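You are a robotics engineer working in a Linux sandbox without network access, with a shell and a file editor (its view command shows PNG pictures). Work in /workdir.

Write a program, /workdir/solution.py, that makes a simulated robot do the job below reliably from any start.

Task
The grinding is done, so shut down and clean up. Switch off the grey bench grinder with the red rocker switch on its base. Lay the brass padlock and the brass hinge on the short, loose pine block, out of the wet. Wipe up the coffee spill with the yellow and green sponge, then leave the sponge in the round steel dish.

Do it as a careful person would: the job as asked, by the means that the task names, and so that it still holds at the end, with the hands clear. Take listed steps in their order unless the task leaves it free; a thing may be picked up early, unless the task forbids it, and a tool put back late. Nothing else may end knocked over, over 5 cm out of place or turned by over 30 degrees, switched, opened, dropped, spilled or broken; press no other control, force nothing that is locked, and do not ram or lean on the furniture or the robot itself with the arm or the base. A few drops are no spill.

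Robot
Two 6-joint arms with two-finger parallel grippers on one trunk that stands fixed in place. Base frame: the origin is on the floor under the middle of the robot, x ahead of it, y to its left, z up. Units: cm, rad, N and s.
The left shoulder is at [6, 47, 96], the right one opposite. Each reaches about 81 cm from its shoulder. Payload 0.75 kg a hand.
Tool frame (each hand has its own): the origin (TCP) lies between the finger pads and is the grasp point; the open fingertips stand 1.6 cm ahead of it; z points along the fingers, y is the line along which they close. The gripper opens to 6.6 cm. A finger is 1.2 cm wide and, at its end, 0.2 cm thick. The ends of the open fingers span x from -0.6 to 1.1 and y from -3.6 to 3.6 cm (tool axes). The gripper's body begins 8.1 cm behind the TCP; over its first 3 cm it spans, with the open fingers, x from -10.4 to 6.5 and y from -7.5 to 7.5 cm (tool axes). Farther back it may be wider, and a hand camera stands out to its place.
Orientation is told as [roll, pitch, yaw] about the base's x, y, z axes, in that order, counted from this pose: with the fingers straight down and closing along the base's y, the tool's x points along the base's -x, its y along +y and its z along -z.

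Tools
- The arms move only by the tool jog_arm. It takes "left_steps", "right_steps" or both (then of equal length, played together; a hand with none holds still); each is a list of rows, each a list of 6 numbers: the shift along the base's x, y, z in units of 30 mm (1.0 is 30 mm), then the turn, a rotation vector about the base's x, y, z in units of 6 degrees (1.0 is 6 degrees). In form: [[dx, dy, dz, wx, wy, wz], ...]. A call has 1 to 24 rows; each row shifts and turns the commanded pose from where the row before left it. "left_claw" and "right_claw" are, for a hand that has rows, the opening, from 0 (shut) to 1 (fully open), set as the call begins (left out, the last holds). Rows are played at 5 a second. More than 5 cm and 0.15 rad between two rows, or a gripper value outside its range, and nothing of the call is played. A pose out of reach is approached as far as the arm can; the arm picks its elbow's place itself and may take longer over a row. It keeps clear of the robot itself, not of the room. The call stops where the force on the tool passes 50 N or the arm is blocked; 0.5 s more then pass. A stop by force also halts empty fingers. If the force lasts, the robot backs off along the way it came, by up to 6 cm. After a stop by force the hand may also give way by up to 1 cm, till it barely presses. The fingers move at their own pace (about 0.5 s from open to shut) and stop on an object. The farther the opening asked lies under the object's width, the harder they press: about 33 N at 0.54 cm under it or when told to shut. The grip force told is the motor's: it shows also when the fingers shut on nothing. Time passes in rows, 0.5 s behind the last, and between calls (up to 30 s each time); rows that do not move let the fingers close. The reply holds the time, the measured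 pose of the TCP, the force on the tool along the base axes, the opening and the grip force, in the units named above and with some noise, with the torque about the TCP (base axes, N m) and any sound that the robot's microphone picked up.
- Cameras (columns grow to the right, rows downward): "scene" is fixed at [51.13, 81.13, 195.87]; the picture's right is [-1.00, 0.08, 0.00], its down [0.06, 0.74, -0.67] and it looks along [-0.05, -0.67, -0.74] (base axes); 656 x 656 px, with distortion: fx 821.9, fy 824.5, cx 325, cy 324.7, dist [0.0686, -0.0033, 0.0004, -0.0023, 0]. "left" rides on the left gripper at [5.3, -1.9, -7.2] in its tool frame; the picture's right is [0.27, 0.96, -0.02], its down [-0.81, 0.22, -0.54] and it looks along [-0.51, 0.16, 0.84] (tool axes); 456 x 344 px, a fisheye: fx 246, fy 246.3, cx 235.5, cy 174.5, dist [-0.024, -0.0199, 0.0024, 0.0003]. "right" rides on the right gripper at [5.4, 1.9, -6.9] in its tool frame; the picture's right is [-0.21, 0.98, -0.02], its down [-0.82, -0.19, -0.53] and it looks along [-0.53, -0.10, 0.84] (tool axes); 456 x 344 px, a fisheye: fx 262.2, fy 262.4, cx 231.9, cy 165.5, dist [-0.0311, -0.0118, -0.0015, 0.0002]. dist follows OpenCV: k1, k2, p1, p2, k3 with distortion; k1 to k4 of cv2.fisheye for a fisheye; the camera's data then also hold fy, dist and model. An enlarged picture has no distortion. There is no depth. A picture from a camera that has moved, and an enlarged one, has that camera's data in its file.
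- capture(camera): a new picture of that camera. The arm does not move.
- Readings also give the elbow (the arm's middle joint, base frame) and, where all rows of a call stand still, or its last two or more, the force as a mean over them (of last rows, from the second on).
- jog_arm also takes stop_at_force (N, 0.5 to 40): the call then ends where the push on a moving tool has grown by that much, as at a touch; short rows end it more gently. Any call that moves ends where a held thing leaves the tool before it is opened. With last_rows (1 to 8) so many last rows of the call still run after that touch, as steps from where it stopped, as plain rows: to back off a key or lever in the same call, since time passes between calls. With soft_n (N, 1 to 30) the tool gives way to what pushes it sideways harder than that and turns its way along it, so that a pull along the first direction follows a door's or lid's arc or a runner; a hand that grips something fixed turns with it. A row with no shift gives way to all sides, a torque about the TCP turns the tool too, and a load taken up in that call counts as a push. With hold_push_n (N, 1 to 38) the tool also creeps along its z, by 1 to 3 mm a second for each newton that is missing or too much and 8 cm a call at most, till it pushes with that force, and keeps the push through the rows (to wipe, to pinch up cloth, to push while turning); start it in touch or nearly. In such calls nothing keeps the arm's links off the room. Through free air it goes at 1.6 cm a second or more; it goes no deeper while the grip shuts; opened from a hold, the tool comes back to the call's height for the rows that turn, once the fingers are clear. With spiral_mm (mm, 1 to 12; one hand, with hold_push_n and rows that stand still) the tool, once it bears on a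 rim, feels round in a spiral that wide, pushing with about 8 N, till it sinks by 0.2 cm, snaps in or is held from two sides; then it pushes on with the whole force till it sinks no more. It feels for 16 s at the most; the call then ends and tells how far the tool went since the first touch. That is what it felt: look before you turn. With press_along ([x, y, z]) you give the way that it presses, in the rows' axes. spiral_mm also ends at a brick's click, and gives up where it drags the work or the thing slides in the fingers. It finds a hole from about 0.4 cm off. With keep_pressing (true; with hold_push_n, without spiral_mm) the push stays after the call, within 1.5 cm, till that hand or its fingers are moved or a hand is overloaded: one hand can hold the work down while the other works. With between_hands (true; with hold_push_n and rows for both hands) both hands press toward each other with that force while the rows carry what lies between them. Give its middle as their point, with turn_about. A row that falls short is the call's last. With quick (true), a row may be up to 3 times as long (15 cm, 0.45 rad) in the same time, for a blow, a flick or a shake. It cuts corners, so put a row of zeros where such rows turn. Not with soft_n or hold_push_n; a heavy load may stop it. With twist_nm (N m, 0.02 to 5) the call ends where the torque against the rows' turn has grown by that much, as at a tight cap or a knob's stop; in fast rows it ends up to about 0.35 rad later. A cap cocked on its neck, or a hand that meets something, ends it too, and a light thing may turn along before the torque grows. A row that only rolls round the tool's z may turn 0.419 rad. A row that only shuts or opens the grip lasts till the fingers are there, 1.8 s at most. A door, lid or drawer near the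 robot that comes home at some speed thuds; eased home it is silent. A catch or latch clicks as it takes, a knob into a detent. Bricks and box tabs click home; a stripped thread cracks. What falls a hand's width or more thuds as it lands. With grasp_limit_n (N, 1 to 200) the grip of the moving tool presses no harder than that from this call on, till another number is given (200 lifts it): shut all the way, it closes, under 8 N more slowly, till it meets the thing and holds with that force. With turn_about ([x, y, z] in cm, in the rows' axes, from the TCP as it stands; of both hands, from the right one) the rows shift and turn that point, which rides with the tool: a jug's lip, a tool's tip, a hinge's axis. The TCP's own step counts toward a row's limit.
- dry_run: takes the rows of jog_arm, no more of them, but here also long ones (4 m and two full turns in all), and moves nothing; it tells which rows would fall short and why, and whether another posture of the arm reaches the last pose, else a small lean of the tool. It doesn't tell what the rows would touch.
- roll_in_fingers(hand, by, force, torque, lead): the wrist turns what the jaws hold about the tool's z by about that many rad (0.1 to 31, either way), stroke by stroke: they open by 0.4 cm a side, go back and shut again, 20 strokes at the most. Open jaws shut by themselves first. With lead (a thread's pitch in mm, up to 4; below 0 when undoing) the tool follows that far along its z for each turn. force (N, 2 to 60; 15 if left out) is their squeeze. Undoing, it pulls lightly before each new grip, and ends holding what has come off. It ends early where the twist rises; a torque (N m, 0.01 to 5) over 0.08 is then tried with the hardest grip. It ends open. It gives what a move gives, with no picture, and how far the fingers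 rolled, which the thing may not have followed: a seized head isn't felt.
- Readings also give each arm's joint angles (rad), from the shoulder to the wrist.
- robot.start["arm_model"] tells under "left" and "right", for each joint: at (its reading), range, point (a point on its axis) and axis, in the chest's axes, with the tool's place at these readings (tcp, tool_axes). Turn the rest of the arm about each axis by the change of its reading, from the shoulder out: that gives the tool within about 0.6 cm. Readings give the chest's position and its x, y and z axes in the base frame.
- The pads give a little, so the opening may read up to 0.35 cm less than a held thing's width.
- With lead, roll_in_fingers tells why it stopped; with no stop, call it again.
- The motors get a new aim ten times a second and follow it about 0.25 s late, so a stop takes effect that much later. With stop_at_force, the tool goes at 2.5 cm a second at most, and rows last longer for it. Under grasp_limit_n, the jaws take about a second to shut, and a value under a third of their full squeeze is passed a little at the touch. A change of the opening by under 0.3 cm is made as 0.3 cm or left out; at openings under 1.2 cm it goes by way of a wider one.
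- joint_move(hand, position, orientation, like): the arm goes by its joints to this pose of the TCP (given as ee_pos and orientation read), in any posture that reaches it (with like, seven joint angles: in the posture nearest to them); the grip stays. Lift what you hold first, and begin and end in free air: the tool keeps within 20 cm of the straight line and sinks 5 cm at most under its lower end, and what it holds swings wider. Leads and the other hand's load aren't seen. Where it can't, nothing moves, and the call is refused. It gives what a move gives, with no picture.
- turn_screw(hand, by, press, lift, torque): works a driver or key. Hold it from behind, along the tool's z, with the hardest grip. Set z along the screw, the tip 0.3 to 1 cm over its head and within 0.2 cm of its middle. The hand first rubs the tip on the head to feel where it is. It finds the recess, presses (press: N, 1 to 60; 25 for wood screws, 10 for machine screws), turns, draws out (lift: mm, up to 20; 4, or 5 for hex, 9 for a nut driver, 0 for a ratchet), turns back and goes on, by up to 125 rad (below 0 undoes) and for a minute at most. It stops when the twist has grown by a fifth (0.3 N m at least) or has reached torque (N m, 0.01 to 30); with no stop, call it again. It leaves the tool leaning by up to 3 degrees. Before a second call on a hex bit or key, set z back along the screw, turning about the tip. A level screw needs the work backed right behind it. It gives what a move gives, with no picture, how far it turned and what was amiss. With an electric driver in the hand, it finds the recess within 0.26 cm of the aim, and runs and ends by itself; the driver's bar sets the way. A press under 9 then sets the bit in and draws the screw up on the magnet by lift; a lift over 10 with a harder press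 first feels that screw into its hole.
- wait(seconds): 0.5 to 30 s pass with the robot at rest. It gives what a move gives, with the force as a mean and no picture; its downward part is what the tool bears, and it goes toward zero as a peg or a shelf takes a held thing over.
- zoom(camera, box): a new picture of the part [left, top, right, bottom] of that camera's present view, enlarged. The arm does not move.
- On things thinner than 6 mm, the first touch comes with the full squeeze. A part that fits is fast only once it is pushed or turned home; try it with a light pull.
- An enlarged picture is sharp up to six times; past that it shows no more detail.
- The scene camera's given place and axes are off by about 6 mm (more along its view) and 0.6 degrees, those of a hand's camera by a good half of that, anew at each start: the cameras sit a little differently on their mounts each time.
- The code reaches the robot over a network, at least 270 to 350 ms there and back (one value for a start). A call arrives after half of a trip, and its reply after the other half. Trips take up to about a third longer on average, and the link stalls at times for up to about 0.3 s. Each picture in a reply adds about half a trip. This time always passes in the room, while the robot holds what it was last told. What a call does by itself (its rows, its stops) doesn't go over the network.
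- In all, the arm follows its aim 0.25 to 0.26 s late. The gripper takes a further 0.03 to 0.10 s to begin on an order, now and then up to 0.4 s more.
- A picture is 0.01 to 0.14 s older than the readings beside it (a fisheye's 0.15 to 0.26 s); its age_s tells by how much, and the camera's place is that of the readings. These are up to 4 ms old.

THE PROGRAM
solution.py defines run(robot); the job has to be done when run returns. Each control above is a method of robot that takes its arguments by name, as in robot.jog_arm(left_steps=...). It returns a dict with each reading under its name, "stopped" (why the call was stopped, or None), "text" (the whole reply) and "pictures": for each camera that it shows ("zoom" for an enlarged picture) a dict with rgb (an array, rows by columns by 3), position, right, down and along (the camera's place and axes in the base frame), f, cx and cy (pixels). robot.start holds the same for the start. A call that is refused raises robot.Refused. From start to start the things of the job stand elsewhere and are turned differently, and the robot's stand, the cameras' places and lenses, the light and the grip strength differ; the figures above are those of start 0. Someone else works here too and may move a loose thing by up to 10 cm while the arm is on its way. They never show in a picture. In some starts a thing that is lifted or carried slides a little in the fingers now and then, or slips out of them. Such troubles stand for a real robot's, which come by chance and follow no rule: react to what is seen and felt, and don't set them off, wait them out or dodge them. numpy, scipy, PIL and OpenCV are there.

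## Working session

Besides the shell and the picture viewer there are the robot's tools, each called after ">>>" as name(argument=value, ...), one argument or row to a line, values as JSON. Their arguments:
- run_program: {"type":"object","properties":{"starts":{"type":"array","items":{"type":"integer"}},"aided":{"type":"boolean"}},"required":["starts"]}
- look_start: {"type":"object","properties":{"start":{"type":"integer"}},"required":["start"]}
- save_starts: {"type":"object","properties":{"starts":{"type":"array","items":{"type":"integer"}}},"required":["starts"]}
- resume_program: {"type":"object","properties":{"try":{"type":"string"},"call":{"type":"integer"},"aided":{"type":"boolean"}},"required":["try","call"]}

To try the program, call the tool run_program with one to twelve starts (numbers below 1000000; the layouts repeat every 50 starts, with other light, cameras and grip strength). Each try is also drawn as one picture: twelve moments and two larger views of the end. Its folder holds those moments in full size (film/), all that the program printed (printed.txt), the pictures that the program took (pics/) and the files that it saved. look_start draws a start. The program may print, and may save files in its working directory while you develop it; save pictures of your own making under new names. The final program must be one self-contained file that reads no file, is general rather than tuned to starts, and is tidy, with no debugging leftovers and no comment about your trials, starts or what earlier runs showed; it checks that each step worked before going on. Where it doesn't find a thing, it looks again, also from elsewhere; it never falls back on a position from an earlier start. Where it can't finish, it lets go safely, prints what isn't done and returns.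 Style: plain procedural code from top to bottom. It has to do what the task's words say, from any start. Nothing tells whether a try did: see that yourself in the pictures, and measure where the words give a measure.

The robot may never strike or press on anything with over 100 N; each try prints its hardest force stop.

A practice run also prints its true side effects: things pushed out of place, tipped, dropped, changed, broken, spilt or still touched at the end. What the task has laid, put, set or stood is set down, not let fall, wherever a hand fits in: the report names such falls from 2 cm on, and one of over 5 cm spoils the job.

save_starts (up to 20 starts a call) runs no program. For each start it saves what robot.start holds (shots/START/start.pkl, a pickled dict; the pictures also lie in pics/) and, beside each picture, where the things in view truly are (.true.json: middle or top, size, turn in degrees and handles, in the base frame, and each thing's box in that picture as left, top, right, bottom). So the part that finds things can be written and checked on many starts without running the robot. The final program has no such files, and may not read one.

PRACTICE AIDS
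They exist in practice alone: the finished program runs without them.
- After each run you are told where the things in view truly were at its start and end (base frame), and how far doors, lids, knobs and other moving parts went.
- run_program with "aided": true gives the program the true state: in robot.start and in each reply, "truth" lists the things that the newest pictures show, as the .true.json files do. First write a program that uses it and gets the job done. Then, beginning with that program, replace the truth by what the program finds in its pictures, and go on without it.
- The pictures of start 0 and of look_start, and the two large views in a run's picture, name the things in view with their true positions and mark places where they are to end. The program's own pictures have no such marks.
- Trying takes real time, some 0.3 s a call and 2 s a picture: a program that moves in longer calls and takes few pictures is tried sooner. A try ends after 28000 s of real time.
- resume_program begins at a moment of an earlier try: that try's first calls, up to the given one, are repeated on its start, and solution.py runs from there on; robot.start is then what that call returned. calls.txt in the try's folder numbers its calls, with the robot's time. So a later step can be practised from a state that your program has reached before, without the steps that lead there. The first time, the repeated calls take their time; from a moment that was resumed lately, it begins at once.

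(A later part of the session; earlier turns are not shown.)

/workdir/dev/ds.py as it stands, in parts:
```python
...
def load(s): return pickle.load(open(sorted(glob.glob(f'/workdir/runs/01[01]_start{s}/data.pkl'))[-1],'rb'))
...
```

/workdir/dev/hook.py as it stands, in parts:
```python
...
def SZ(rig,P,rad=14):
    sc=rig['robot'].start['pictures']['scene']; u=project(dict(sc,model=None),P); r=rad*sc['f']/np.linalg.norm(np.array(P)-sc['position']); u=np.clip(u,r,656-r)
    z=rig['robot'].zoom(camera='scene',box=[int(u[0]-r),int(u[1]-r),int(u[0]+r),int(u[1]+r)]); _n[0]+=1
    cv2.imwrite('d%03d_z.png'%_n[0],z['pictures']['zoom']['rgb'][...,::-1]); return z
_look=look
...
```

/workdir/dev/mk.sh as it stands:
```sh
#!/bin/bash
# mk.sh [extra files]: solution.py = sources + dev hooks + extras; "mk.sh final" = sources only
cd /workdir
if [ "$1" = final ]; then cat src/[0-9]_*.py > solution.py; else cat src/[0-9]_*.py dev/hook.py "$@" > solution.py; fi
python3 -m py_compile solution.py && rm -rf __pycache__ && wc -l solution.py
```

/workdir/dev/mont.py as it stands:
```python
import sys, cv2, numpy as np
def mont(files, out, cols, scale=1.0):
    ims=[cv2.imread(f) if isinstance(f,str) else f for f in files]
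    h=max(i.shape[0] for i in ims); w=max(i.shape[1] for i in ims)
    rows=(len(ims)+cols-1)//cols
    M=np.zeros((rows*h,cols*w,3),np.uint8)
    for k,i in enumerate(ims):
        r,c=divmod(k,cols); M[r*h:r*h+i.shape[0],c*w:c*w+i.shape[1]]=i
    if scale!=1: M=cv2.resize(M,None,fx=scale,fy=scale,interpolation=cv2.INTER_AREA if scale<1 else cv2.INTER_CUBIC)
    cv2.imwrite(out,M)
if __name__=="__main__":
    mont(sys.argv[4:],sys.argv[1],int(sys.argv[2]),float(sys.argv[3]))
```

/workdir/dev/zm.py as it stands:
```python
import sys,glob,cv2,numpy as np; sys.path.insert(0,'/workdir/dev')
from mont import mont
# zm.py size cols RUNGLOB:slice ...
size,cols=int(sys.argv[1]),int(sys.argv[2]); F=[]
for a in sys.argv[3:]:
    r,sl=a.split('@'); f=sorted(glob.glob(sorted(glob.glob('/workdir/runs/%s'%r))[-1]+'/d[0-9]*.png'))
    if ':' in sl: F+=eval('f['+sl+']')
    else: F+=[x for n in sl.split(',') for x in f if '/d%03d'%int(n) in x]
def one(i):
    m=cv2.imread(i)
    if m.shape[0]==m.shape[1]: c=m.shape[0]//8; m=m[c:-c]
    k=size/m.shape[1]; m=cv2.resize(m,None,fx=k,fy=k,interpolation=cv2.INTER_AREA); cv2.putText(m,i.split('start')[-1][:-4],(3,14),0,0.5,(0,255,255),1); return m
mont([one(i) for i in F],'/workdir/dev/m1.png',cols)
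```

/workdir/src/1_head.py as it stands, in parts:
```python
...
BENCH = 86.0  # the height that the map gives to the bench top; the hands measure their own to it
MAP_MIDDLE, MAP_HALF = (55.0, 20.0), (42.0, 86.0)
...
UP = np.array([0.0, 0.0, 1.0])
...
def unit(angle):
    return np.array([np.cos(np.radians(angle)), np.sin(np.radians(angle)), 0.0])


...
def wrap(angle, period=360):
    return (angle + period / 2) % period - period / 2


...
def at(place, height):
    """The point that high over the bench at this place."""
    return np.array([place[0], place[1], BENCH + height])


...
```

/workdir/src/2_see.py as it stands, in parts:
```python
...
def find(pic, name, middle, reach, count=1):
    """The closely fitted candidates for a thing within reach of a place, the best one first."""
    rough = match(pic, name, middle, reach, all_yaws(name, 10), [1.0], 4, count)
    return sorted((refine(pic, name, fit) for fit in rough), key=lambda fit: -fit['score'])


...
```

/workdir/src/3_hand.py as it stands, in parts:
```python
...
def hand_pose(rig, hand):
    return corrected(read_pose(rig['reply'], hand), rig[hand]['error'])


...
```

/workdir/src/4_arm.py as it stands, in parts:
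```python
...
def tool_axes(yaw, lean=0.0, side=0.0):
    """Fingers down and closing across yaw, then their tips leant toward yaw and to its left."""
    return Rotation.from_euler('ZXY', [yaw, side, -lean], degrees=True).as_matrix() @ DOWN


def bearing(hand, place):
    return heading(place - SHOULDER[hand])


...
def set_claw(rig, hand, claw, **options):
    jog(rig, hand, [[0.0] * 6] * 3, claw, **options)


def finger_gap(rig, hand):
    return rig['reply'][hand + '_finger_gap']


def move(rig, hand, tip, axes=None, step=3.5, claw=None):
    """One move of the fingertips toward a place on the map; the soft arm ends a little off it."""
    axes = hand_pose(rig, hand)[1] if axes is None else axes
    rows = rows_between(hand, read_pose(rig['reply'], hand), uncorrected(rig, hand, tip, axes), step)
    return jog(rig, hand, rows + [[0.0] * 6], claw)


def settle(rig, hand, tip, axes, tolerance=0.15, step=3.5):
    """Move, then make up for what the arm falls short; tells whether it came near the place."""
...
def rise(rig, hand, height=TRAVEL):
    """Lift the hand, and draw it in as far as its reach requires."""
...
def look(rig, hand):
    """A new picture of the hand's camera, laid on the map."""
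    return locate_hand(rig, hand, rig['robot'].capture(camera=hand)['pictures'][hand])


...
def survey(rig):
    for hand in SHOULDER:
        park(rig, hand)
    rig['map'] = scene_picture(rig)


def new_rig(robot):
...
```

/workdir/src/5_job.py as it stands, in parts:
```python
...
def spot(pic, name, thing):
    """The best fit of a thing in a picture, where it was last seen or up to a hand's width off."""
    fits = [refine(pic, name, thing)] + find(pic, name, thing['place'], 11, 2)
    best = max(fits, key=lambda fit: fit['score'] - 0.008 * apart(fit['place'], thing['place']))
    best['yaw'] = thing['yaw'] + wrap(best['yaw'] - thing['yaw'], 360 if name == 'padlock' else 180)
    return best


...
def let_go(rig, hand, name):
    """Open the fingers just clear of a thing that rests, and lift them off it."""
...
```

View /workdir/dev/m1.png

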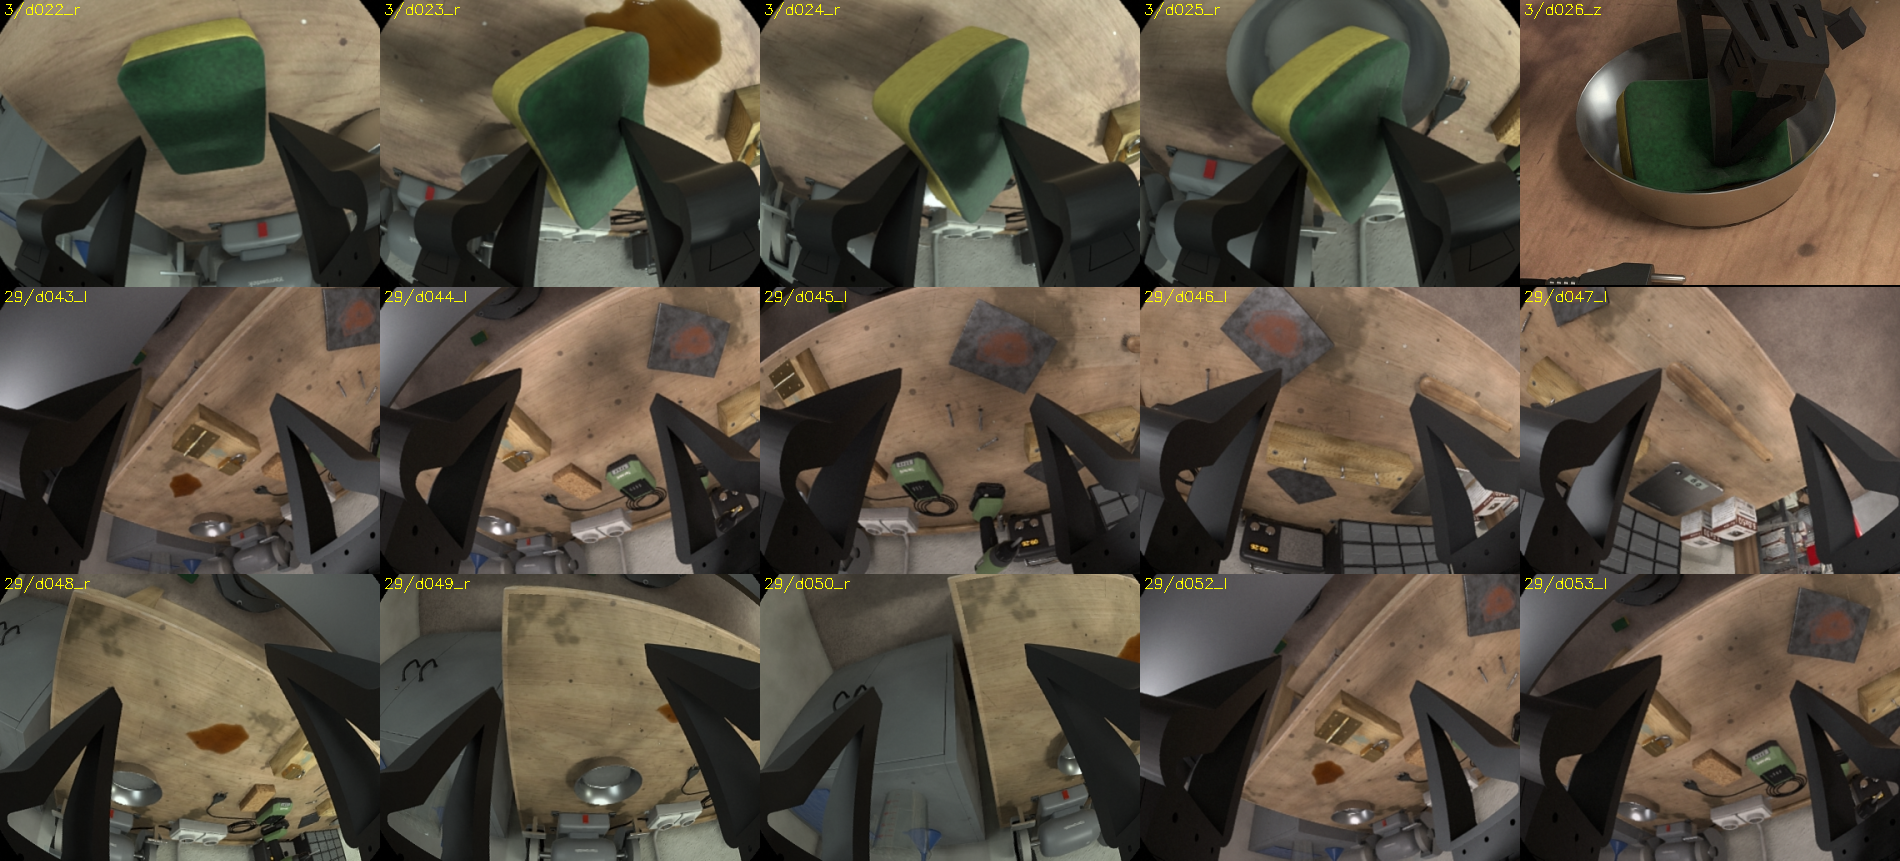

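```bash
cd /workdir && echo == 3; awk '/hover_over right sponge/{f=1} f' runs/013_start3/log.txt | cut -c1-150 | head -18; echo == 29;  awk '/hover_over right sponge/{f=1} f' runs/013_start29/log.txt | cut -c1-150 | head -32; python3 dev/zm.py 380 5 '013_start29@27,28,29,30,31,32'; python3 - <<'E'
import sys; sys.path.insert(0,'/workdir/dev')
from ds import *
pic=pickle.load(open('/workdir/runs/013_start3/d022.pkl','rb')); f=find(pic,'sponge',[46.5,-34],5)[0]; print(f)
E
```

```text
== 3
> hover_over right sponge -> (-4.00,20)
  pick[3] t195 r [ 45.19 -33.8    5.64] r41.4 ylS [-5.2 19.9 -0.1] W37.8 F [-13.  -7.  -2.] gap 6.57 0.0 
  pick[3] t196 r [ 46.33 -33.79   4.11] r42.4 ylS [-3.6 19.9  0.1] W38.1 F [-14.  -5.  -0.] gap 6.57 0.1 
  pick[2] t198 r [ 46.75 -33.81   4.22] r42.8 ylS [-3.9 20.1  0. ] W38.5 F [-15.  -4.  -3.] gap 6.57 0.0 
  pick[2] t199 r [ 46.78 -33.86   4.2 ] r42.8 ylS [-4.1 20.1  0. ] W38.5 F [-3. -2.  1.] gap 6.57 0.1 
  pick[2] t200 r [ 46.78 -33.86   4.2 ] r42.8 ylS [-4.1 20.1  0. ] W38.5 F [7. 2. 4.] gap 6.57 0.2 
  pick[2] t201 r [ 46.42 -34.03   3.84] r42.5 ylS [-4.2 19.5 -0.2] W38.2 F [11.  5.  1.] gap 6.57 0.0 
LOOK 22 True err [-4.6  0.6  6.2] [-0.41  1.18  0.09] t201 r [ 46.33 -33.95   3.79] r42.4 ylS [-4.  19.4 -0.2] W38.2 F [11.  5.  1.] gap 6.57 0.0 
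  pick[2] t204 r [ 46.6  -33.95   3.85] r42.6 ylS [-3.7 20.1  0. ] W38.2 F [10.  5.  2.] gap 6.57 0.1 
  pick[2] t205 r [ 46.64 -33.91   3.56] r42.7 ylS [-3.7 20.7  0.7] W37.9 F [6. 3. 5.] gap 6.57 0.1 
  pick[2] t206 r [ 46.61 -33.99   2.5 ] r42.6 ylS [-4.5 20.2  0. ] W37.7 F [2. 0. 7.] gap 6.57 0.7 
  pick[2] t208 r [ 46.67 -33.82   1.69] r42.8 ylS [-4.  20.3  0.2] W37.5 F [4. 2. 7.] gap 6.57 0.3 
  pick[2] t209 r [ 46.6  -33.85   1.15] r42.7 ylS [-3.8 20.3  0.1] W37.3 F [2. 2. 9.] gap 6.6 1.1 
  pick[2] t210 r [ 46.58 -33.84   1.1 ] r42.7 ylS [-3.8 20.   0.2] W37.3 F [2. 1. 6.] gap 6.6 1.2 
  pick[3] t212 r [ 46.61 -33.88   1.1 ] r42.7 ylS [-3.8 20.1  0.1] W37.3 F [2. 2. 6.] gap 3.83 7.3 
> pick right sponge -> {lea=20 tur=0.00 siz=0.98 hei=1.10}
  rise[5] t213 r [ 45.92 -34.27   5.91] r41.9 ylS [-4.  17.5 -1.8] W39.5 F [ -1.   0. -11.] gap 3.73 3.7 
  wipe[8] t216 r [ 43.26 -20.4    7.77] r45.8 ylS [43.5 21.1  1.5] W40.8 F [-12.  -7.  -3.] gap 3.73 3.9 
== 29
> hover_over right sponge -> (352.70,20)
  pick[3] t294 r [ 41.88 -30.33   5.48] r39.6 ylS [-7.5 19.8 -0.2] W37.4 F [-6. -4.  1.] gap 6.59 0.0 
  pick[3] t295 r [ 42.95 -30.37   4.2 ] r40.5 ylS [-7.2 19.8 -0.1] W37.7 F [-12.  -4.   0.] gap 6.59 0.0 
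  pick[2] t297 r [ 43.32 -30.36   4.23] r40.9 ylS [-7.  20.  -0.1] W38.0 F [-13.  -5.  -1.] gap 6.59 0.0 
LOOK 30 True err [-0.6 -1.5  2.2] [-0.71  2.29  0.03] t297 r [ 43.3  -30.38   4.24] r40.8 ylS [-6.9 20.  -0. ] W38.0 F [-13.  -5.  -1.] gap 6.59 0.0 
  pick[2] t299 r [ 43.64 -30.26   4.12] r41.2 ylS [-7.4 20.6  0.5] W38.0 F [1. 0. 6.] gap 6.59 0.1 
  pick[2] t300 r [ 43.25 -30.43   3.69] r40.8 ylS [-7.3 20.1  0.1] W37.7 F [2. 2. 6.] gap 6.59 0.0 
  pick[2] t302 r [ 43.35 -30.41   3.15] r40.9 ylS [-7.3 20.2  0.4] W37.5 F [1. 1. 6.] gap 6.59 0.0 
  pick[2] t303 r [ 43.22 -30.64   2.34] r40.7 ylS [-7.3 20.1 -0.3] W37.2 F [2. 0. 8.] gap 6.59 0.1 
  pick[2] t304 r [ 43.26 -30.55   1.57] r40.7 ylS [-7.2 20.2 -0.1] W36.9 F [1. 0. 8.] gap 6.59 0.3 
  pick[2] t305 r [ 43.34 -30.48   1.11] r40.8 ylS [-7.1 20.2 -0. ] W36.8 F [ 2. -0. 10.] gap 6.59 0.5 
  pick[2] t307 r [ 43.27 -30.41   1.06] r40.8 ylS [-7.4 20.   0.1] W36.8 F [-1. -1.  8.] gap 6.59 0.4 
  pick[3] t309 r [ 43.3  -30.52   1.07] r40.8 ylS [-7.5 20.1 -0. ] W36.8 F [-3. -4.  6.] gap 3.55 8.3 
> pick right sponge -> {lea=20 tur=-180.00 siz=0.96 hei=1.07}
  rise[5] t311 r [ 42.84 -30.48   6.2 ] r40.4 ylS [-8.  17.6 -1. ] W39.4 F [ 0.  1. -9.] gap 3.49 2.5 
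  wipe[9] t314 r [ 49.59 -14.3    7.64] r54.5 ylS [43.9 21.2  1.3] W49.9 F [-15. -11.  -4.] gap 3.49 2.5 
  wipe[2] t315 r [ 49.59 -14.51   7.01] r54.4 ylS [43.9 20.7  0.1] W49.7 F [2. 1. 6.] gap 3.49 2.0 
LOOK 31 False err [-0.6 -1.5  2.2] [-0.71  2.29  0.03] t315 r [ 49.59 -14.51   7.01] r54.4 ylS [43.9 20.7  0.1] W49.7 F [2. 1. 6.] gap 3.49 2.0 
  wipe[4] t318 r [ 49.39 -14.52   3.66] r54.2 ylS [43.6 20.1 -0.2] W48.7 F [3. 2. 7.] gap 3.49 1.8 
  wipe[3] t319 r [ 49.45 -14.18   2.38] r54.4 ylS [44.1 20.3  0. ] W48.5 F [1. 2. 9.] gap 3.49 1.5 
  wipe[2] t320 r [ 49.41 -14.25   1.8 ] r54.4 ylS [44.1 20.7 -0.1] W48.2 F [ 1.  3. 12.] gap 3.46 1.7 
  wipe[2] t322 r [ 49.43 -14.2    1.29] r54.4 ylS [44.2 20.7 -0.1] W48.1 F [ 1.  4. 15.] gap 3.46 1.3 
  rise[5] t324 r [ 49.03 -15.32   4.42] r53.4 ylS [43.4 16.   0.5] W49.8 F [-0. -0. -9.] gap 3.49 2.8 
  wipe_spill[5] t326 r [ 47.02 -21.68   8.96] r48.2 ylS [43.5 20.8 -0.1] W45.1 F [16.  8. -1.] gap 3.49 2.2 
LOOK 32 False err [-0.6 -1.5  2.2] [-0.71  2.29  0.03] t326 r [ 47.02 -21.68   8.96] r48.2 ylS [43.5 20.8 -0.1] W45.1 F [16.  8. -1.] gap 3.49 2.2 
> still_wet -> (arr679,0.63)
  rise[3] t328 r [ 46.77 -21.83  10.39] r47.9 ylS [43.6 20.5  0.2] W45.6 F [ -0.   0. -10.] gap 3.49 1.9 
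  park[16] t332 r [  9.34 -20.66  23.82] r26.6 ylS [83.2  1.1 -0.4] W42.8 F [ 2.  6. -2.] gap 3.49 2.2 
SURVEY 33
> take_stock -> {dis={pla=[ 64.6 -21.2  86. ] yaw=0 siz=0.98 sco=1.41} blo={pla=[38.2  8.4 86. ] yaw=5.30 siz=0.98 sco=1.05} hin={pla=[65.9 21.7 86. ]
  search_bench[5] t343 l [20.08 23.14 22.76] r27.7 ylS [-60.3   1.    0.7] W44.5 F [-0. -0.  5.] gap 6.59 0.0 
LOOK 34 True err [-0.3 -0.3  2.1] [-0.37  1.27 -0.28] t343 l [20.31 23.67 22.37] r27.4 ylS [-60.1   1.7   1.5] W44.5 F [-0. -0.  5.] gap 6.59 0.0 
{'place': array([ 46.56, -33.94,  86.  ]), 'yaw': np.float64(-4.0), 'size': np.float64(0.98), 'score': 1.4548366069793701}
```

View /workdir/dev/m1.png

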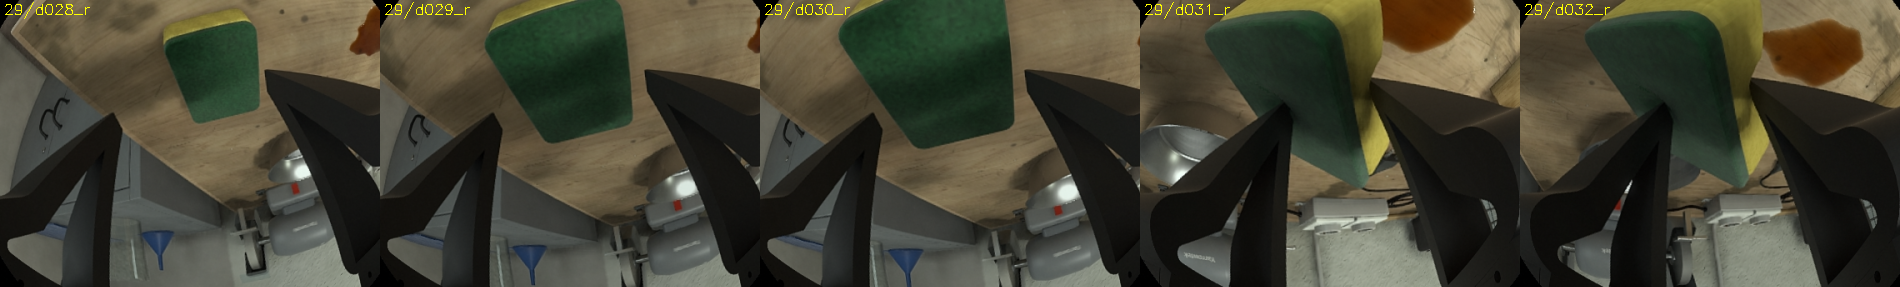

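```bash
cd /workdir && cat > dev/x2.py <<'E'
def run(robot):
    rig=new_rig(robot); survey(rig); m=rig['map']; h='right'
    sp=find(m,'sponge',MAP_MIDDLE,MAP_HALF,3)[0]
    b=bearing(h,sp['place']); yaw=b+wrap(sp['yaw']-b,180); L=20; A=tool_axes(yaw,L)
    move(rig,h,at(sp['place']-4*unit(yaw),11),A,claw=1); look(rig,h)
    for k,(kind,par) in enumerate([('roll',14),('roll',-14),('roll',10),('roll',-10),('wig',.3),('wig',-.3),('st',0),('st',.1),('st',-.1),('roll',14),('roll',-14)]):
        settle(rig,h,at(sp['place']-1*unit(yaw),5.5),A,.4); pic=look(rig,h); sp=spot(pic,'sponge',sp); yaw=b+wrap(sp['yaw']-b,180); A=tool_axes(yaw,L); P=sp['place']; v=unit(yaw+90); fs=[]; ys=[]
        def mv(p,a,**kw):
            move(rig,h,p,a,**kw); fs.append(rig['reply'][h+'_finger_force']); ys.append(round(float((hand_pose(rig,h)[0]-P)@v),2))
        if kind=='roll':
            s=np.sign(par)
            def low(off,z,side):
                a=tool_axes(yaw,L,side); return at(P-s*v*(3.3+off),z)+s*3.3*a[:,1],a
            settle(rig,h,*low(.8,4,par),.3); settle(rig,h,*low(.8,2.4,par),.2)
            mv(*low(-.3,2.4,par),step=.6); mv(*low(-.7,2.4,par*.5),step=.6); mv(*low(-1.1,2.3,0),step=.6); P=P+s*v*1.1
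            for z in(1.5,1.1): mv(at(P,z),A)
        else:
            P=P+par*v; settle(rig,h,at(P,4.2),A,.1); settle(rig,h,at(P,3.7),A,.06)
            for z in(3.3,2.9,2.5,1.8,1.1): mv(at(P,z),A)
            if kind=='wig':
                for o in(1.5,-1.5,0): mv(at(P+o*v,1.1),A,step=1)
        set_claw(rig,h,0.55); f0=rig['reply'][h+'_finger_force']; rise(rig,h,5); look(rig,h)
        print(kind,par,'ys',ys,'f',fs,'shut',f0,'lifted',rig['reply'][h+'_finger_force'],finger_gap(rig,h))
        settle(rig,h,at(P,1.2),A,.3); let_go(rig,h,'sponge')
E
dev/mk.sh dev/x2.py
```

```text
1122 solution.py
```

>>> run_program(
  starts=[3],
  aided=true,
)

```text
start 3: the program ran to its end; ended at 382 s after 279 calls; force stops 0; side effects: sponge tipped; picture: runs/014_start3/film.png
truly, at the start (base frame, cm): bench grinder switch middle [76.7, -33.1, 88.5], turned to 7.0 degrees (shut -7.0, open 7.0); padlock middle [49.2, 13.5, 86.5], turned -155.0 degrees; pine block middle [33.9, 1.0, 87.9], turned 144.0 degrees; hinge middle [36.1, 19.1, 86.1], turned -37.0 degrees; sponge middle [47.4, -35.2, 87.3]; steel parts dish middle [58.5, -19.5, 87.9], turned -44.0 degrees; sanding block middle [56.0, 5.0, 87.2], turned 4.0 degrees; bench battery charger middle [60.9, 15.8, 88.2], turned -85.0 degrees; thick screw middle [47.3, 31.6, 86.0], turned -104.0 degrees; bench charger plug middle [60.6, -7.7, 86.4], turned -84.0 degrees; thick screw middle [54.1, 26.6, 86.0], turned -58.0 degrees
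truly, at the end (base frame, cm): bench grinder switch middle [76.7, -33.1, 88.5], turned to 7.0 degrees (shut -7.0, open 7.0); padlock middle [49.2, 13.5, 86.5], turned -155.0 degrees; pine block middle [33.9, 1.0, 87.9], turned 144.0 degrees; hinge middle [36.1, 19.1, 86.1], turned -37.0 degrees; sponge middle [55.2, -38.9, 87.3]; steel parts dish middle [49.8, -19.5, 87.9], turned -44.0 degrees; bench grinder wheels middle [84.2, -33.4, 98.2], turned to 6647780.7 degrees (shut 0.0, open 180.0); bench charger plug middle [60.6, -7.7, 86.4], turned -84.0 degrees; measuring jug middle [66.9, -76.4, 96.9], turned -102.0 degrees; hard-wired grinder flex middle [86.0, -18.6, 86.6]
truly, parts that move: bench grinder switch turns from -7 (shut) to 7 (open) degrees: 7 at the start, 7 to 7 on the way, 7 at the end; bench grinder wheels turns from 0 (shut) to 180 (open) degrees: 361344 at the start, 361344 to 6.64778e+06 on the way, 6.64778e+06 at the end
roll 14 ys [0.06, 0.64, 1.19, 0.17, 0.12] f [0.1, 0.1, 0.0, 0.1, 0.1] shut 7.6 lifted 6.1 3.8
roll -14 ys [-0.22, -0.71, -1.14, -0.07, 0.04] f [0.1, 0.1, 0.1, 0.0, 0.1] shut 5.7 lifted 5.5 3.8
roll 10 ys [-0.04, 0.57, 1.06, 0.2, 0.24] f [0.0, 0.0, 0.0, 0.1, 0.0] shut 7.2 lifted 6.9 3.8
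roll -10 ys [-0.25, -0.82, -1.08, 0.02, 0.06] f [0.1, 0.1, 0.1, 0.0, 0.0] shut 6.2 lifted 4.9 3.8
wig 0.3 ys [0.08, 0.13, 0.04, -0.14, -0.17, 1.01, -0.62, -0.29] f [0.0, 0.1, 0.1, 0.1, 0.1, 0.0, 0.1, 0.2] shut 0.1 lifted 0.1 3.6
STOP in run t205 r [ 49.14 -41.64   0.66] r43.5 ylS [86.  19.6  0.6] W43.7 F [-2. -1.  1.] gap 3.6 1.9 ['stopped in row 1 (right hand): the held thing left the tool; the commanded pose is now the measured one']
wig -0.3 ys [0.12, -0.17, -0.13, -0.11, -0.11, 1.45, -0.73, -0.32] f [0.1, 0.1, 0.0, 0.0, 0.1, 0.1, 0.0, 0.0] shut 1.9 lifted 0.1 3.56
st 0 ys [0.0, -0.07, -0.02, -0.06, -0.11] f [0.1, 0.1, 0.1, 0.0, 0.1] shut 3.0 lifted 3.3 3.7
st 0.1 ys [-0.14, 0.0, 0.01, 0.06, 0.12] f [0.1, 0.1, 0.0, 0.4, 0.4] shut 7.2 lifted 4.4 3.73
st -0.1 ys [-0.15, -0.02, 0.08, 0.01, 0.01] f [0.0, 0.1, 0.2, 0.1, 0.0] shut 0.0 lifted 0.1 3.6
roll 14 ys [0.14, 0.81, 1.04, -0.08, 0.05] f [0.0, 0.0, 0.0, 0.1, 0.0] shut 0.1 lifted 0.2 3.6
roll -14 ys [-0.04, -0.71, -1.19, -0.09, -0.05] f [0.0, 0.2, 0.0, 0.0, 0.1] shut 1.1 lifted 2.2 3.66
```

```bash
cd /workdir && python3 dev/zm.py 310 6 '014_start3@1:'
```

```text
(no output)
```

View /workdir/dev/m1.png

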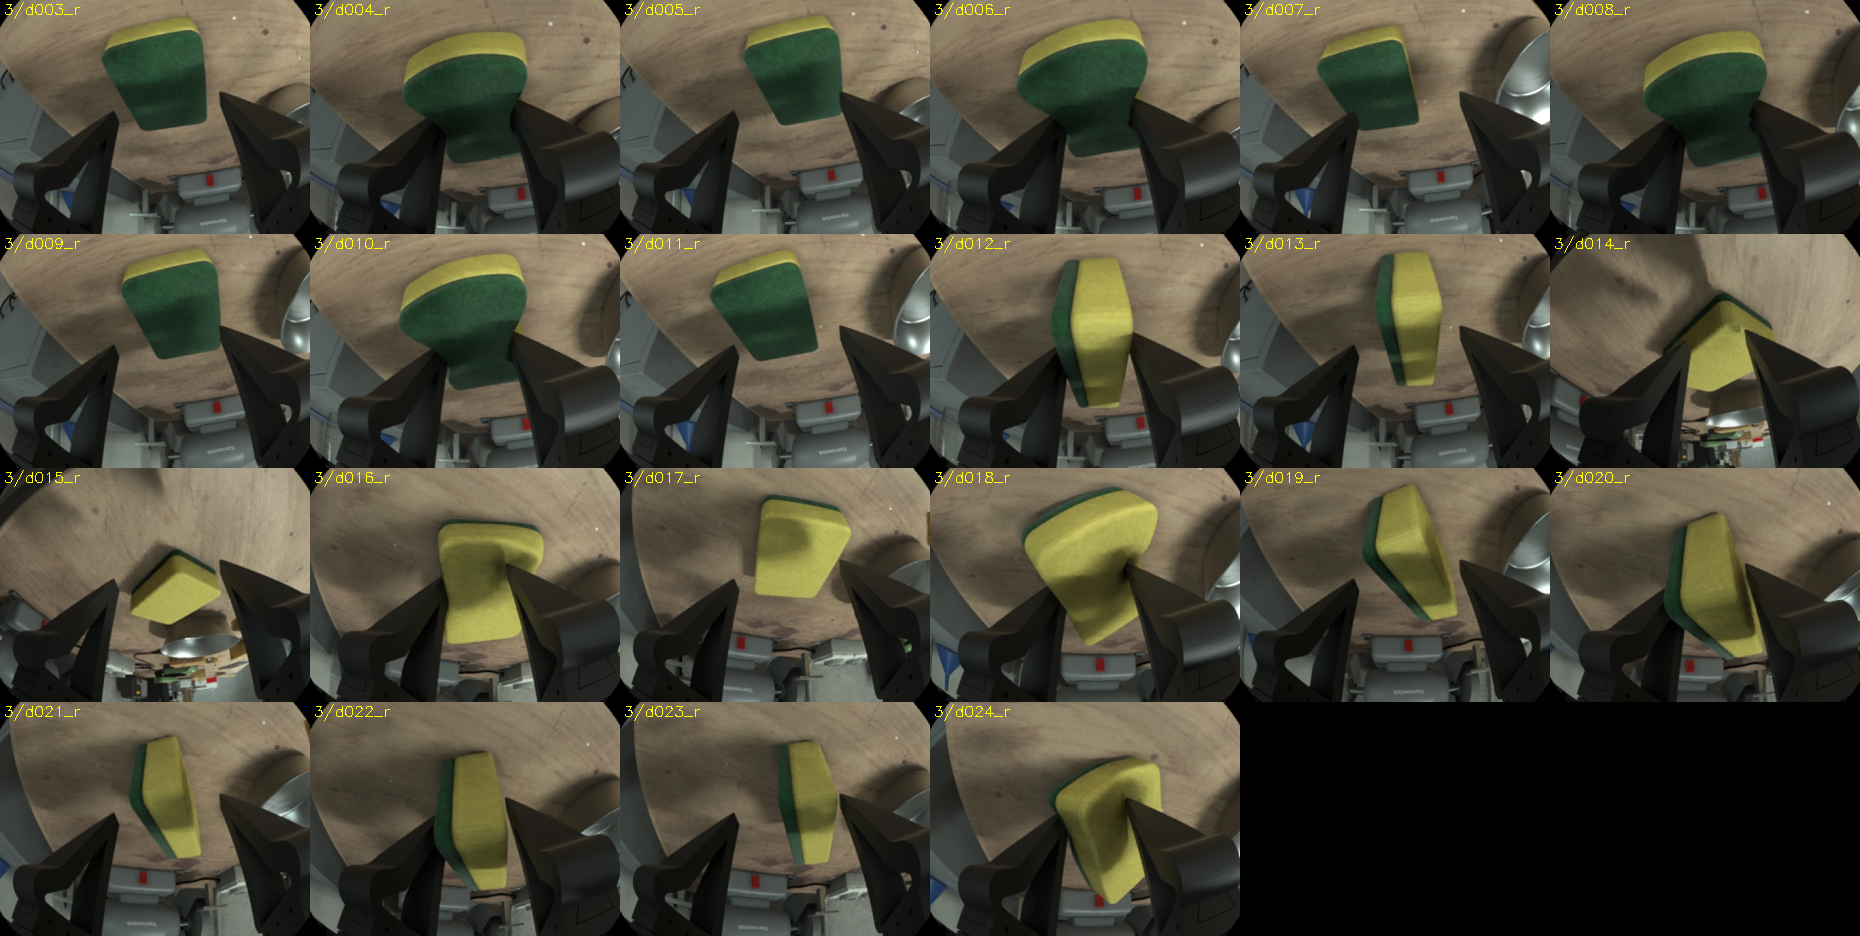

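```bash
cd /workdir && python3 - <<'E'
s=open('dev/x2.py').read()
a=s.index("[('roll',14)"); b=s.index("]):",a)
s=s[:a]+"[('roll',12),('roll',-12),('roll',12),('roll',-12)"+s[b:]
s=s.replace("        set_claw(rig,h,0.55);","        look(rig,h); set_claw(rig,h,0.55);").replace("'ys',ys,","").replace("let_go(rig,h,'sponge')","set_claw(rig,h,1); p=hand_pose(rig,h)[0]; move(rig,h,p+2.5*UP,A,step=1); print('   after opening',hand_pose(rig,h)[0][2]-p[2],[t['centre'] for t in robot.capture(camera=h)['truth'] if t['name']=='sponge']); rise(rig,h,6); sp['place']=P")
open('dev/x2.py','w').write(s)
E
dev/mk.sh dev/x2.py
```

```text
1122 solution.py
```

>>> run_program(
  starts=[29,10,37],
  aided=true,
)

```text
start 29: the program ran to its end; ended at 138 s after 94 calls; force stops 0; side effects: sponge tipped; sponge was laid on the spill, not wiped over it; the hand isn't clear of sponge; picture: runs/015_start29/film.png
truly, at the start (base frame, cm): bench grinder switch middle [84.5, -24.6, 88.6], turned to 7.0 degrees (shut -7.0, open 7.0); padlock middle [46.8, 19.7, 86.6], turned 172.0 degrees; pine block middle [39.0, 7.1, 88.0], turned 5.0 degrees; hinge middle [34.3, 30.3, 86.2], turned -148.0 degrees; sponge middle [44.3, -32.6, 87.5]; steel parts dish middle [66.2, -24.0, 88.1], turned -109.0 degrees; sanding block middle [59.8, 10.6, 87.3], turned 14.0 degrees; thick screw middle [50.4, 32.6, 86.2], turned 1.0 degrees; steel plate middle [39.0, 42.8, 86.2], turned -121.0 degrees; bench charger plug middle [64.4, 0.4, 86.5], turned -85.0 degrees; thick screw middle [52.2, 37.9, 86.2], turned -4.0 degrees; bench battery charger middle [64.5, 22.7, 88.3], turned -80.0 degrees; measuring jug middle [72.5, -66.6, 97.1], turned -75.0 degrees
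truly, at the end (base frame, cm): bench grinder switch middle [84.5, -24.6, 88.6], turned to 7.0 degrees (shut -7.0, open 7.0); padlock middle [46.8, 19.7, 86.6], turned 172.0 degrees; pine block middle [39.0, 7.1, 88.0], turned 5.0 degrees; hinge middle [34.3, 30.3, 86.2], turned -148.0 degrees; sponge middle [44.3, -34.3, 89.1]; steel parts dish middle [66.2, -24.0, 88.1], turned -109.0 degrees; bench charger plug middle [64.4, 0.4, 86.5], turned -85.0 degrees; measuring jug middle [72.5, -66.6, 97.1], turned -75.0 degrees; steel plate middle [39.0, 42.8, 86.2], turned -121.0 degrees
truly, parts that move: bench grinder switch turns from -7 (shut) to 7 (open) degrees: 7 at the start, 7 to 7 on the way, 7 at the end
STOP in run t38 r [ 42.94 -29.27   1.72] r41.0 ylS [-6.5 20.1  0.5] W37.4 F [-2. -2.  1.] gap 3.74 7.1 ['stopped in row 3 (right hand): the held thing left the tool; the commanded pose is now the measured one']
roll 12 f [0.1, 0.0, 0.0, 0.0, 0.0] shut 7.1 lifted 6.4 3.71
   after opening 0.7490781950086784 [[45.0, -31.9, 88.1]]
roll -12 f [0.1, 0.1, 0.1, 0.1, 0.1] shut 0.0 lifted 0.0 3.65
   after opening 0.8304317109412267 [[44.4, -32.5, 89.1]]
roll 12 f [0.1, 0.0, 0.1, 0.1, 0.2] shut 0.0 lifted 0.1 3.65
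   after opening 0.7715016811730493 [[44.4, -32.5, 89.1]]
roll -12 f [0.1, 0.1, 0.1, 0.4, 0.1] shut 0.2 lifted 0.0 3.65
   after opening 0.9117671564141148 [[44.3, -34.3, 89.1]]

start 10: the program ran to its end; ended at 145 s after 105 calls; force stops 0; side effects: sponge tipped; sponge was laid on the spill, not wiped over it; the hand isn't clear of sponge; picture: runs/015_start10/film.png
truly, at the start (base frame, cm): bench grinder switch middle [83.2, -23.6, 89.0], turned to 7.0 degrees (shut -7.0, open 7.0); padlock middle [47.0, 23.8, 86.9], turned -136.0 degrees; pine block middle [38.5, 5.6, 88.4], turned -80.0 degrees; hinge middle [38.1, 22.3, 86.6], turned 4.0 degrees; sponge middle [61.1, -33.6, 87.8]; steel parts dish middle [64.9, -15.1, 88.4], turned -85.0 degrees; sanding block middle [56.6, 10.8, 87.7], turned 15.0 degrees; thick screw middle [50.4, 33.1, 86.5], turned 24.0 degrees; thick screw middle [55.3, 31.3, 86.5], turned 25.0 degrees; bench battery charger middle [61.2, 22.8, 88.7], turned -77.0 degrees; thick screw middle [45.9, 40.5, 86.5], turned -96.0 degrees; bench charger plug middle [64.6, 3.9, 86.9], turned -77.0 degrees; driver chuck middle [63.2, 39.9, 105.2], turned to 0.0 degrees (shut 0.0, open 360.0); steel plate middle [31.8, 52.5, 86.6], turned -90.0 degrees
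truly, at the end (base frame, cm): bench grinder switch middle [83.2, -23.6, 89.0], turned to 7.0 degrees (shut -7.0, open 7.0); padlock middle [47.0, 23.8, 86.9], turned -136.0 degrees; pine block middle [38.5, 5.6, 88.4], turned -80.0 degrees; hinge middle [38.1, 22.3, 86.6], turned 4.0 degrees; sponge middle [61.9, -34.0, 89.4]; steel parts dish middle [64.9, -15.1, 88.4], turned -85.0 degrees; bench grinder wheels middle [90.7, -23.0, 98.7], turned to 2597721.2 degrees (shut 0.0, open 180.0); bench charger plug middle [64.6, 3.9, 86.9], turned -77.0 degrees; hard-wired grinder flex middle [90.6, -8.0, 87.1]; sanding block middle [56.6, 10.8, 87.7], turned 15.0 degrees
truly, parts that move: bench grinder switch turns from -7 (shut) to 7 (open) degrees: 7 at the start, 7 to 7 on the way, 7 at the end; driver chuck turns from 0 (shut) to 360 (open) degrees: 0 at the start, 0 to 0 on the way, 0 at the end; bench grinder wheels turns from 0 (shut) to 180 (open) degrees: 397036 at the start, 397036 to 2.59772e+06 on the way, 2.59772e+06 at the end
roll 12 f [0.0, 0.0, 0.1, 0.0, 0.1] shut 7.5 lifted 7.1 3.81
   after opening 1.1192333304603181 [[60.0, -33.6, 87.8]]
roll -12 f [0.0, 0.0, 0.0, 0.0, 0.1] shut 0.1 lifted 0.0 3.61
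   after opening 1.4300309078149098 [[61.3, -33.7, 89.4]]
roll 12 f [0.0, 0.0, 0.1, 0.1, 0.1] shut 0.0 lifted 0.2 3.61
   after opening 1.9887614283838673 [[61.3, -33.7, 89.4]]
roll -12 f [0.0, 0.0, 0.0, 0.0, 0.0] shut 0.1 lifted 0.1 3.61
   after opening 1.3389008767178439 [[61.9, -34.0, 89.4]]

start 37: the program ran to its end; ended at 131 s after 91 calls; force stops 0; side effects: sponge tipped; the hand isn't clear of sponge; picture: runs/015_start37/film.png
truly, at the start (base frame, cm): bench grinder switch middle [76.7, -30.9, 88.5], turned to 7.0 degrees (shut -7.0, open 7.0); padlock middle [42.5, 34.8, 86.4], turned 33.0 degrees; pine block middle [41.2, 3.3, 87.9], turned 96.0 degrees; hinge middle [29.6, 29.8, 86.1], turned 85.0 degrees; sponge middle [32.3, -31.4, 87.3]; steel parts dish middle [61.5, -15.2, 87.9], turned 43.0 degrees; bench charger plug middle [57.7, 1.7, 86.4], turned -113.0 degrees; sanding block middle [58.6, 7.7, 87.2], turned -6.0 degrees; thick screw middle [51.5, 30.8, 86.0], turned 56.0 degrees; bench battery charger middle [63.5, 18.7, 88.2], turned -88.0 degrees
truly, at the end (base frame, cm): bench grinder switch middle [76.7, -30.9, 88.5], turned to 7.0 degrees (shut -7.0, open 7.0); padlock middle [42.5, 34.8, 86.4], turned 33.0 degrees; pine block middle [41.2, 3.3, 87.9], turned 96.0 degrees; hinge middle [29.6, 29.8, 86.1], turned 85.0 degrees; sponge middle [25.2, -32.4, 88.9]; steel parts dish middle [61.5, -15.2, 87.9], turned 43.0 degrees
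truly, parts that move: bench grinder switch turns from -7 (shut) to 7 (open) degrees: 7 at the start, 7 to 7 on the way, 7 at the end
roll 12 f [0.1, 0.1, 0.0, 0.1, 0.1] shut 0.1 lifted 0.1 3.59
   after opening 1.2601848878820476 [[33.0, -30.2, 88.9]]
roll -12 f [0.1, 0.1, 0.0, 0.1, 0.1] shut 0.1 lifted 0.0 3.59
   after opening 1.368490562491374 [[32.8, -30.5, 88.9]]
roll 12 f [0.0, 0.0, 0.0, 0.2, 0.0] shut 0.0 lifted 0.1 3.63
   after opening 1.2341722811865878 [[23.7, -32.2, 87.3]]
roll -12 f [0.1, 0.0, 0.1, 0.0, 0.1] shut 0.0 lifted 0.1 3.59
   after opening 1.637936119461557 [[25.2, -32.4, 88.9]]
```

```bash
cd /workdir && L=4,5,7,8,10,11,13,14; python3 dev/zm.py 330 6 015_start29@$L 015_start10@$L 015_start37@$L
```

```text
(no output)
```

View /workdir/dev/m1.png

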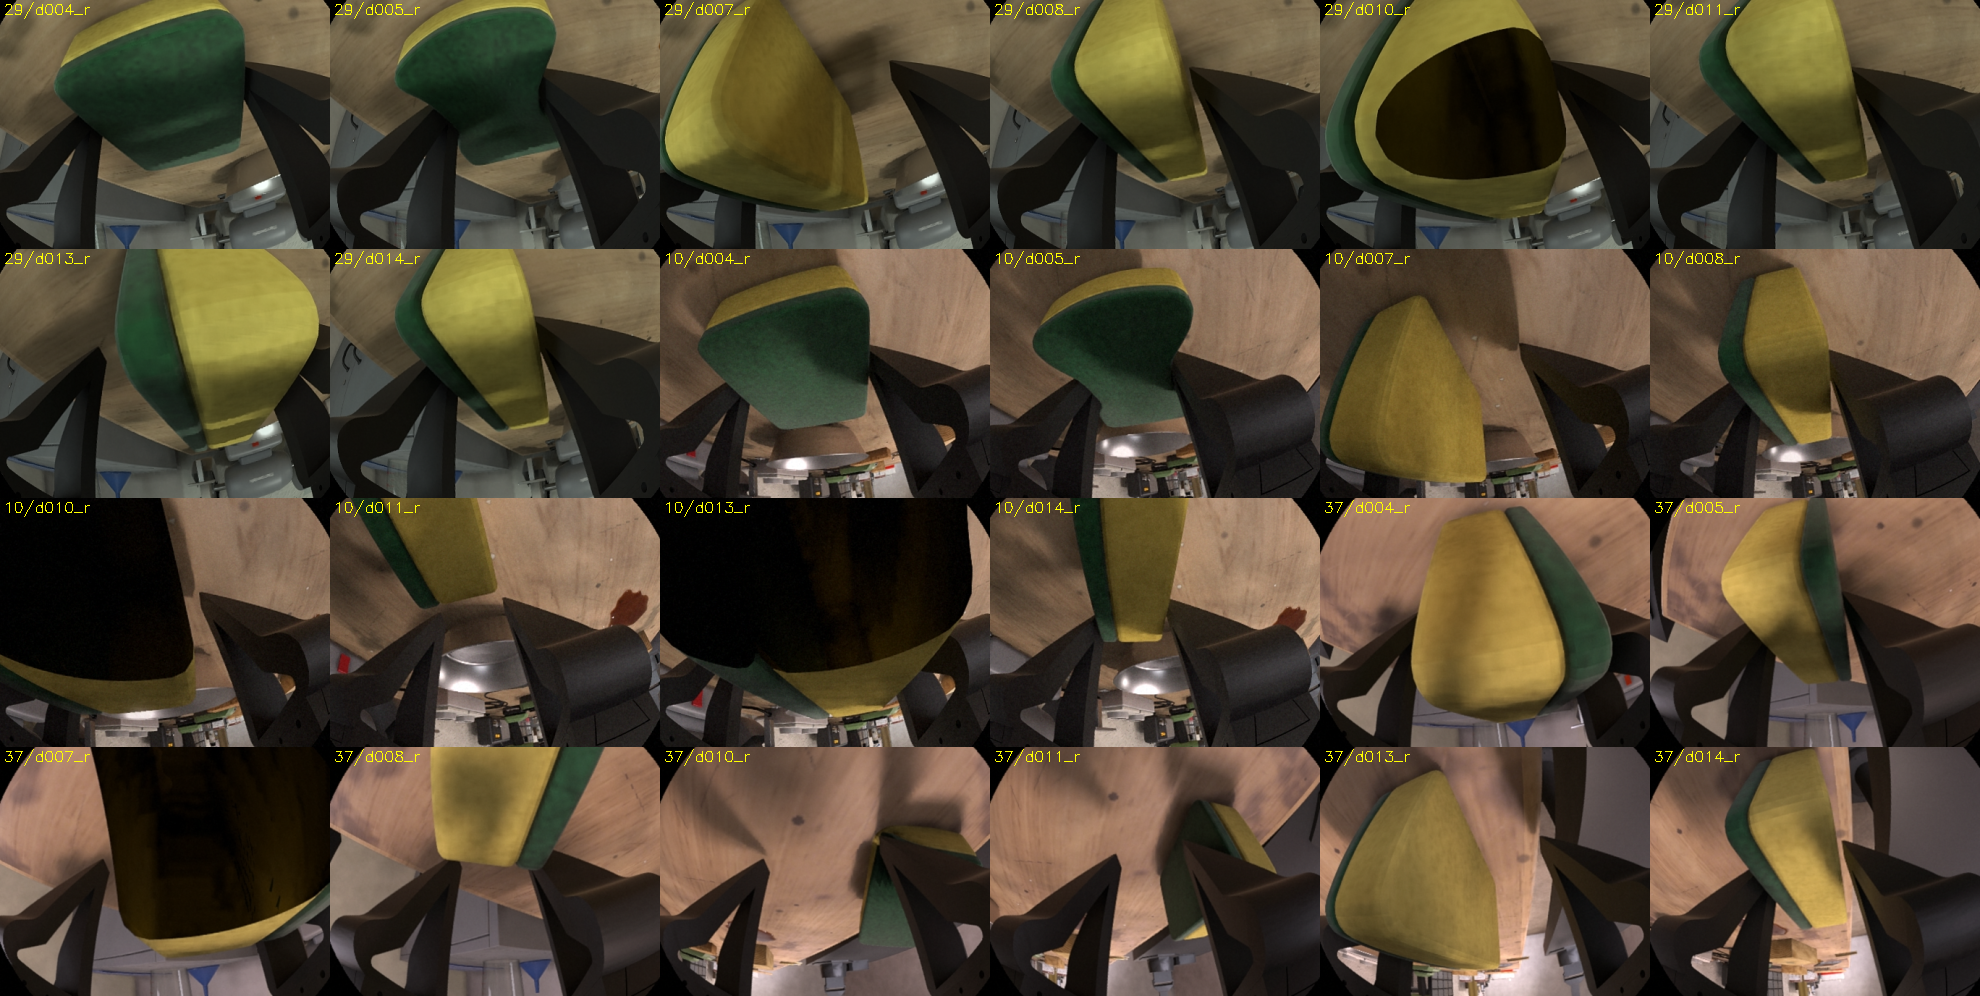

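```bash
cd /workdir
cat > dev/x3.py <<'E'
def run(robot):
    rig=new_rig(robot); survey(rig); m=rig['map']; h='right'
    sp=find(m,'sponge',MAP_MIDDLE,MAP_HALF,3)[0]
    b=bearing(h,sp['place']); yaw=b+wrap(sp['yaw']-b,180); L=20; A=tool_axes(yaw,L)
    move(rig,h,at(sp['place']-4*unit(yaw),11),A,claw=1); look(rig,h)
    F=lambda:(rig['reply'][h+'_finger_force'],finger_gap(rig,h),round(rig['reply'][h+'_contact_force'][2]))
    for k,(kind,g0,z1,g1) in enumerate([('top',5.2,1.2,2),('top',4,1.2,1),('top',5.2,1.2,0),('top',3,1.2,0),('len',6.6,1.2,1.5),('cor',6.6,.7,1.5)]):
        A=tool_axes(yaw,L); move(rig,h,at(sp['place']-1*unit(yaw),6),A,claw=1); pic=look(rig,h); sp=spot(pic,'sponge',sp); yaw=b+wrap(sp['yaw']-b,180); P=sp['place']
        if sp['score']<1: print('lost'); return
        if kind=='len': A=tool_axes(yaw+90,L)
        elif kind=='cor': A=tool_axes(yaw+45,L); P=P-4.8*unit(yaw)-3.3*unit(yaw+90)+2.6*unit(yaw+45)
        else: A=tool_axes(yaw,L)
        set_claw(rig,h,g0/6.6); settle(rig,h,at(P,4.5),A,.3); _look(rig,h); settle(rig,h,at(P,3.8),A,.2)
        for z in(2.8,1.9,z1,z1): move(rig,h,at(P,z),A)
        f0=F(),round(hand_pose(rig,h)[0][2]-BENCH,1); SZ(rig,at(P,2),7)
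        set_claw(rig,h,g1/6.6); f1=F(); rise(rig,h,7); look(rig,h); z=SZ(rig,at(P,6),7)
        print(kind,g0,z1,g1,'down',f0,'shut',f1,'lifted',F(),round(hand_pose(rig,h)[0][2]-BENCH,1),[t['centre'] for t in z['truth'] if t['name']=='sponge'])
        settle(rig,h,at(P,2),A,.3); set_claw(rig,h,g0/6.6); rise(rig,h,7)
E
dev/mk.sh dev/x3.py
```

```text
1116 solution.py
```

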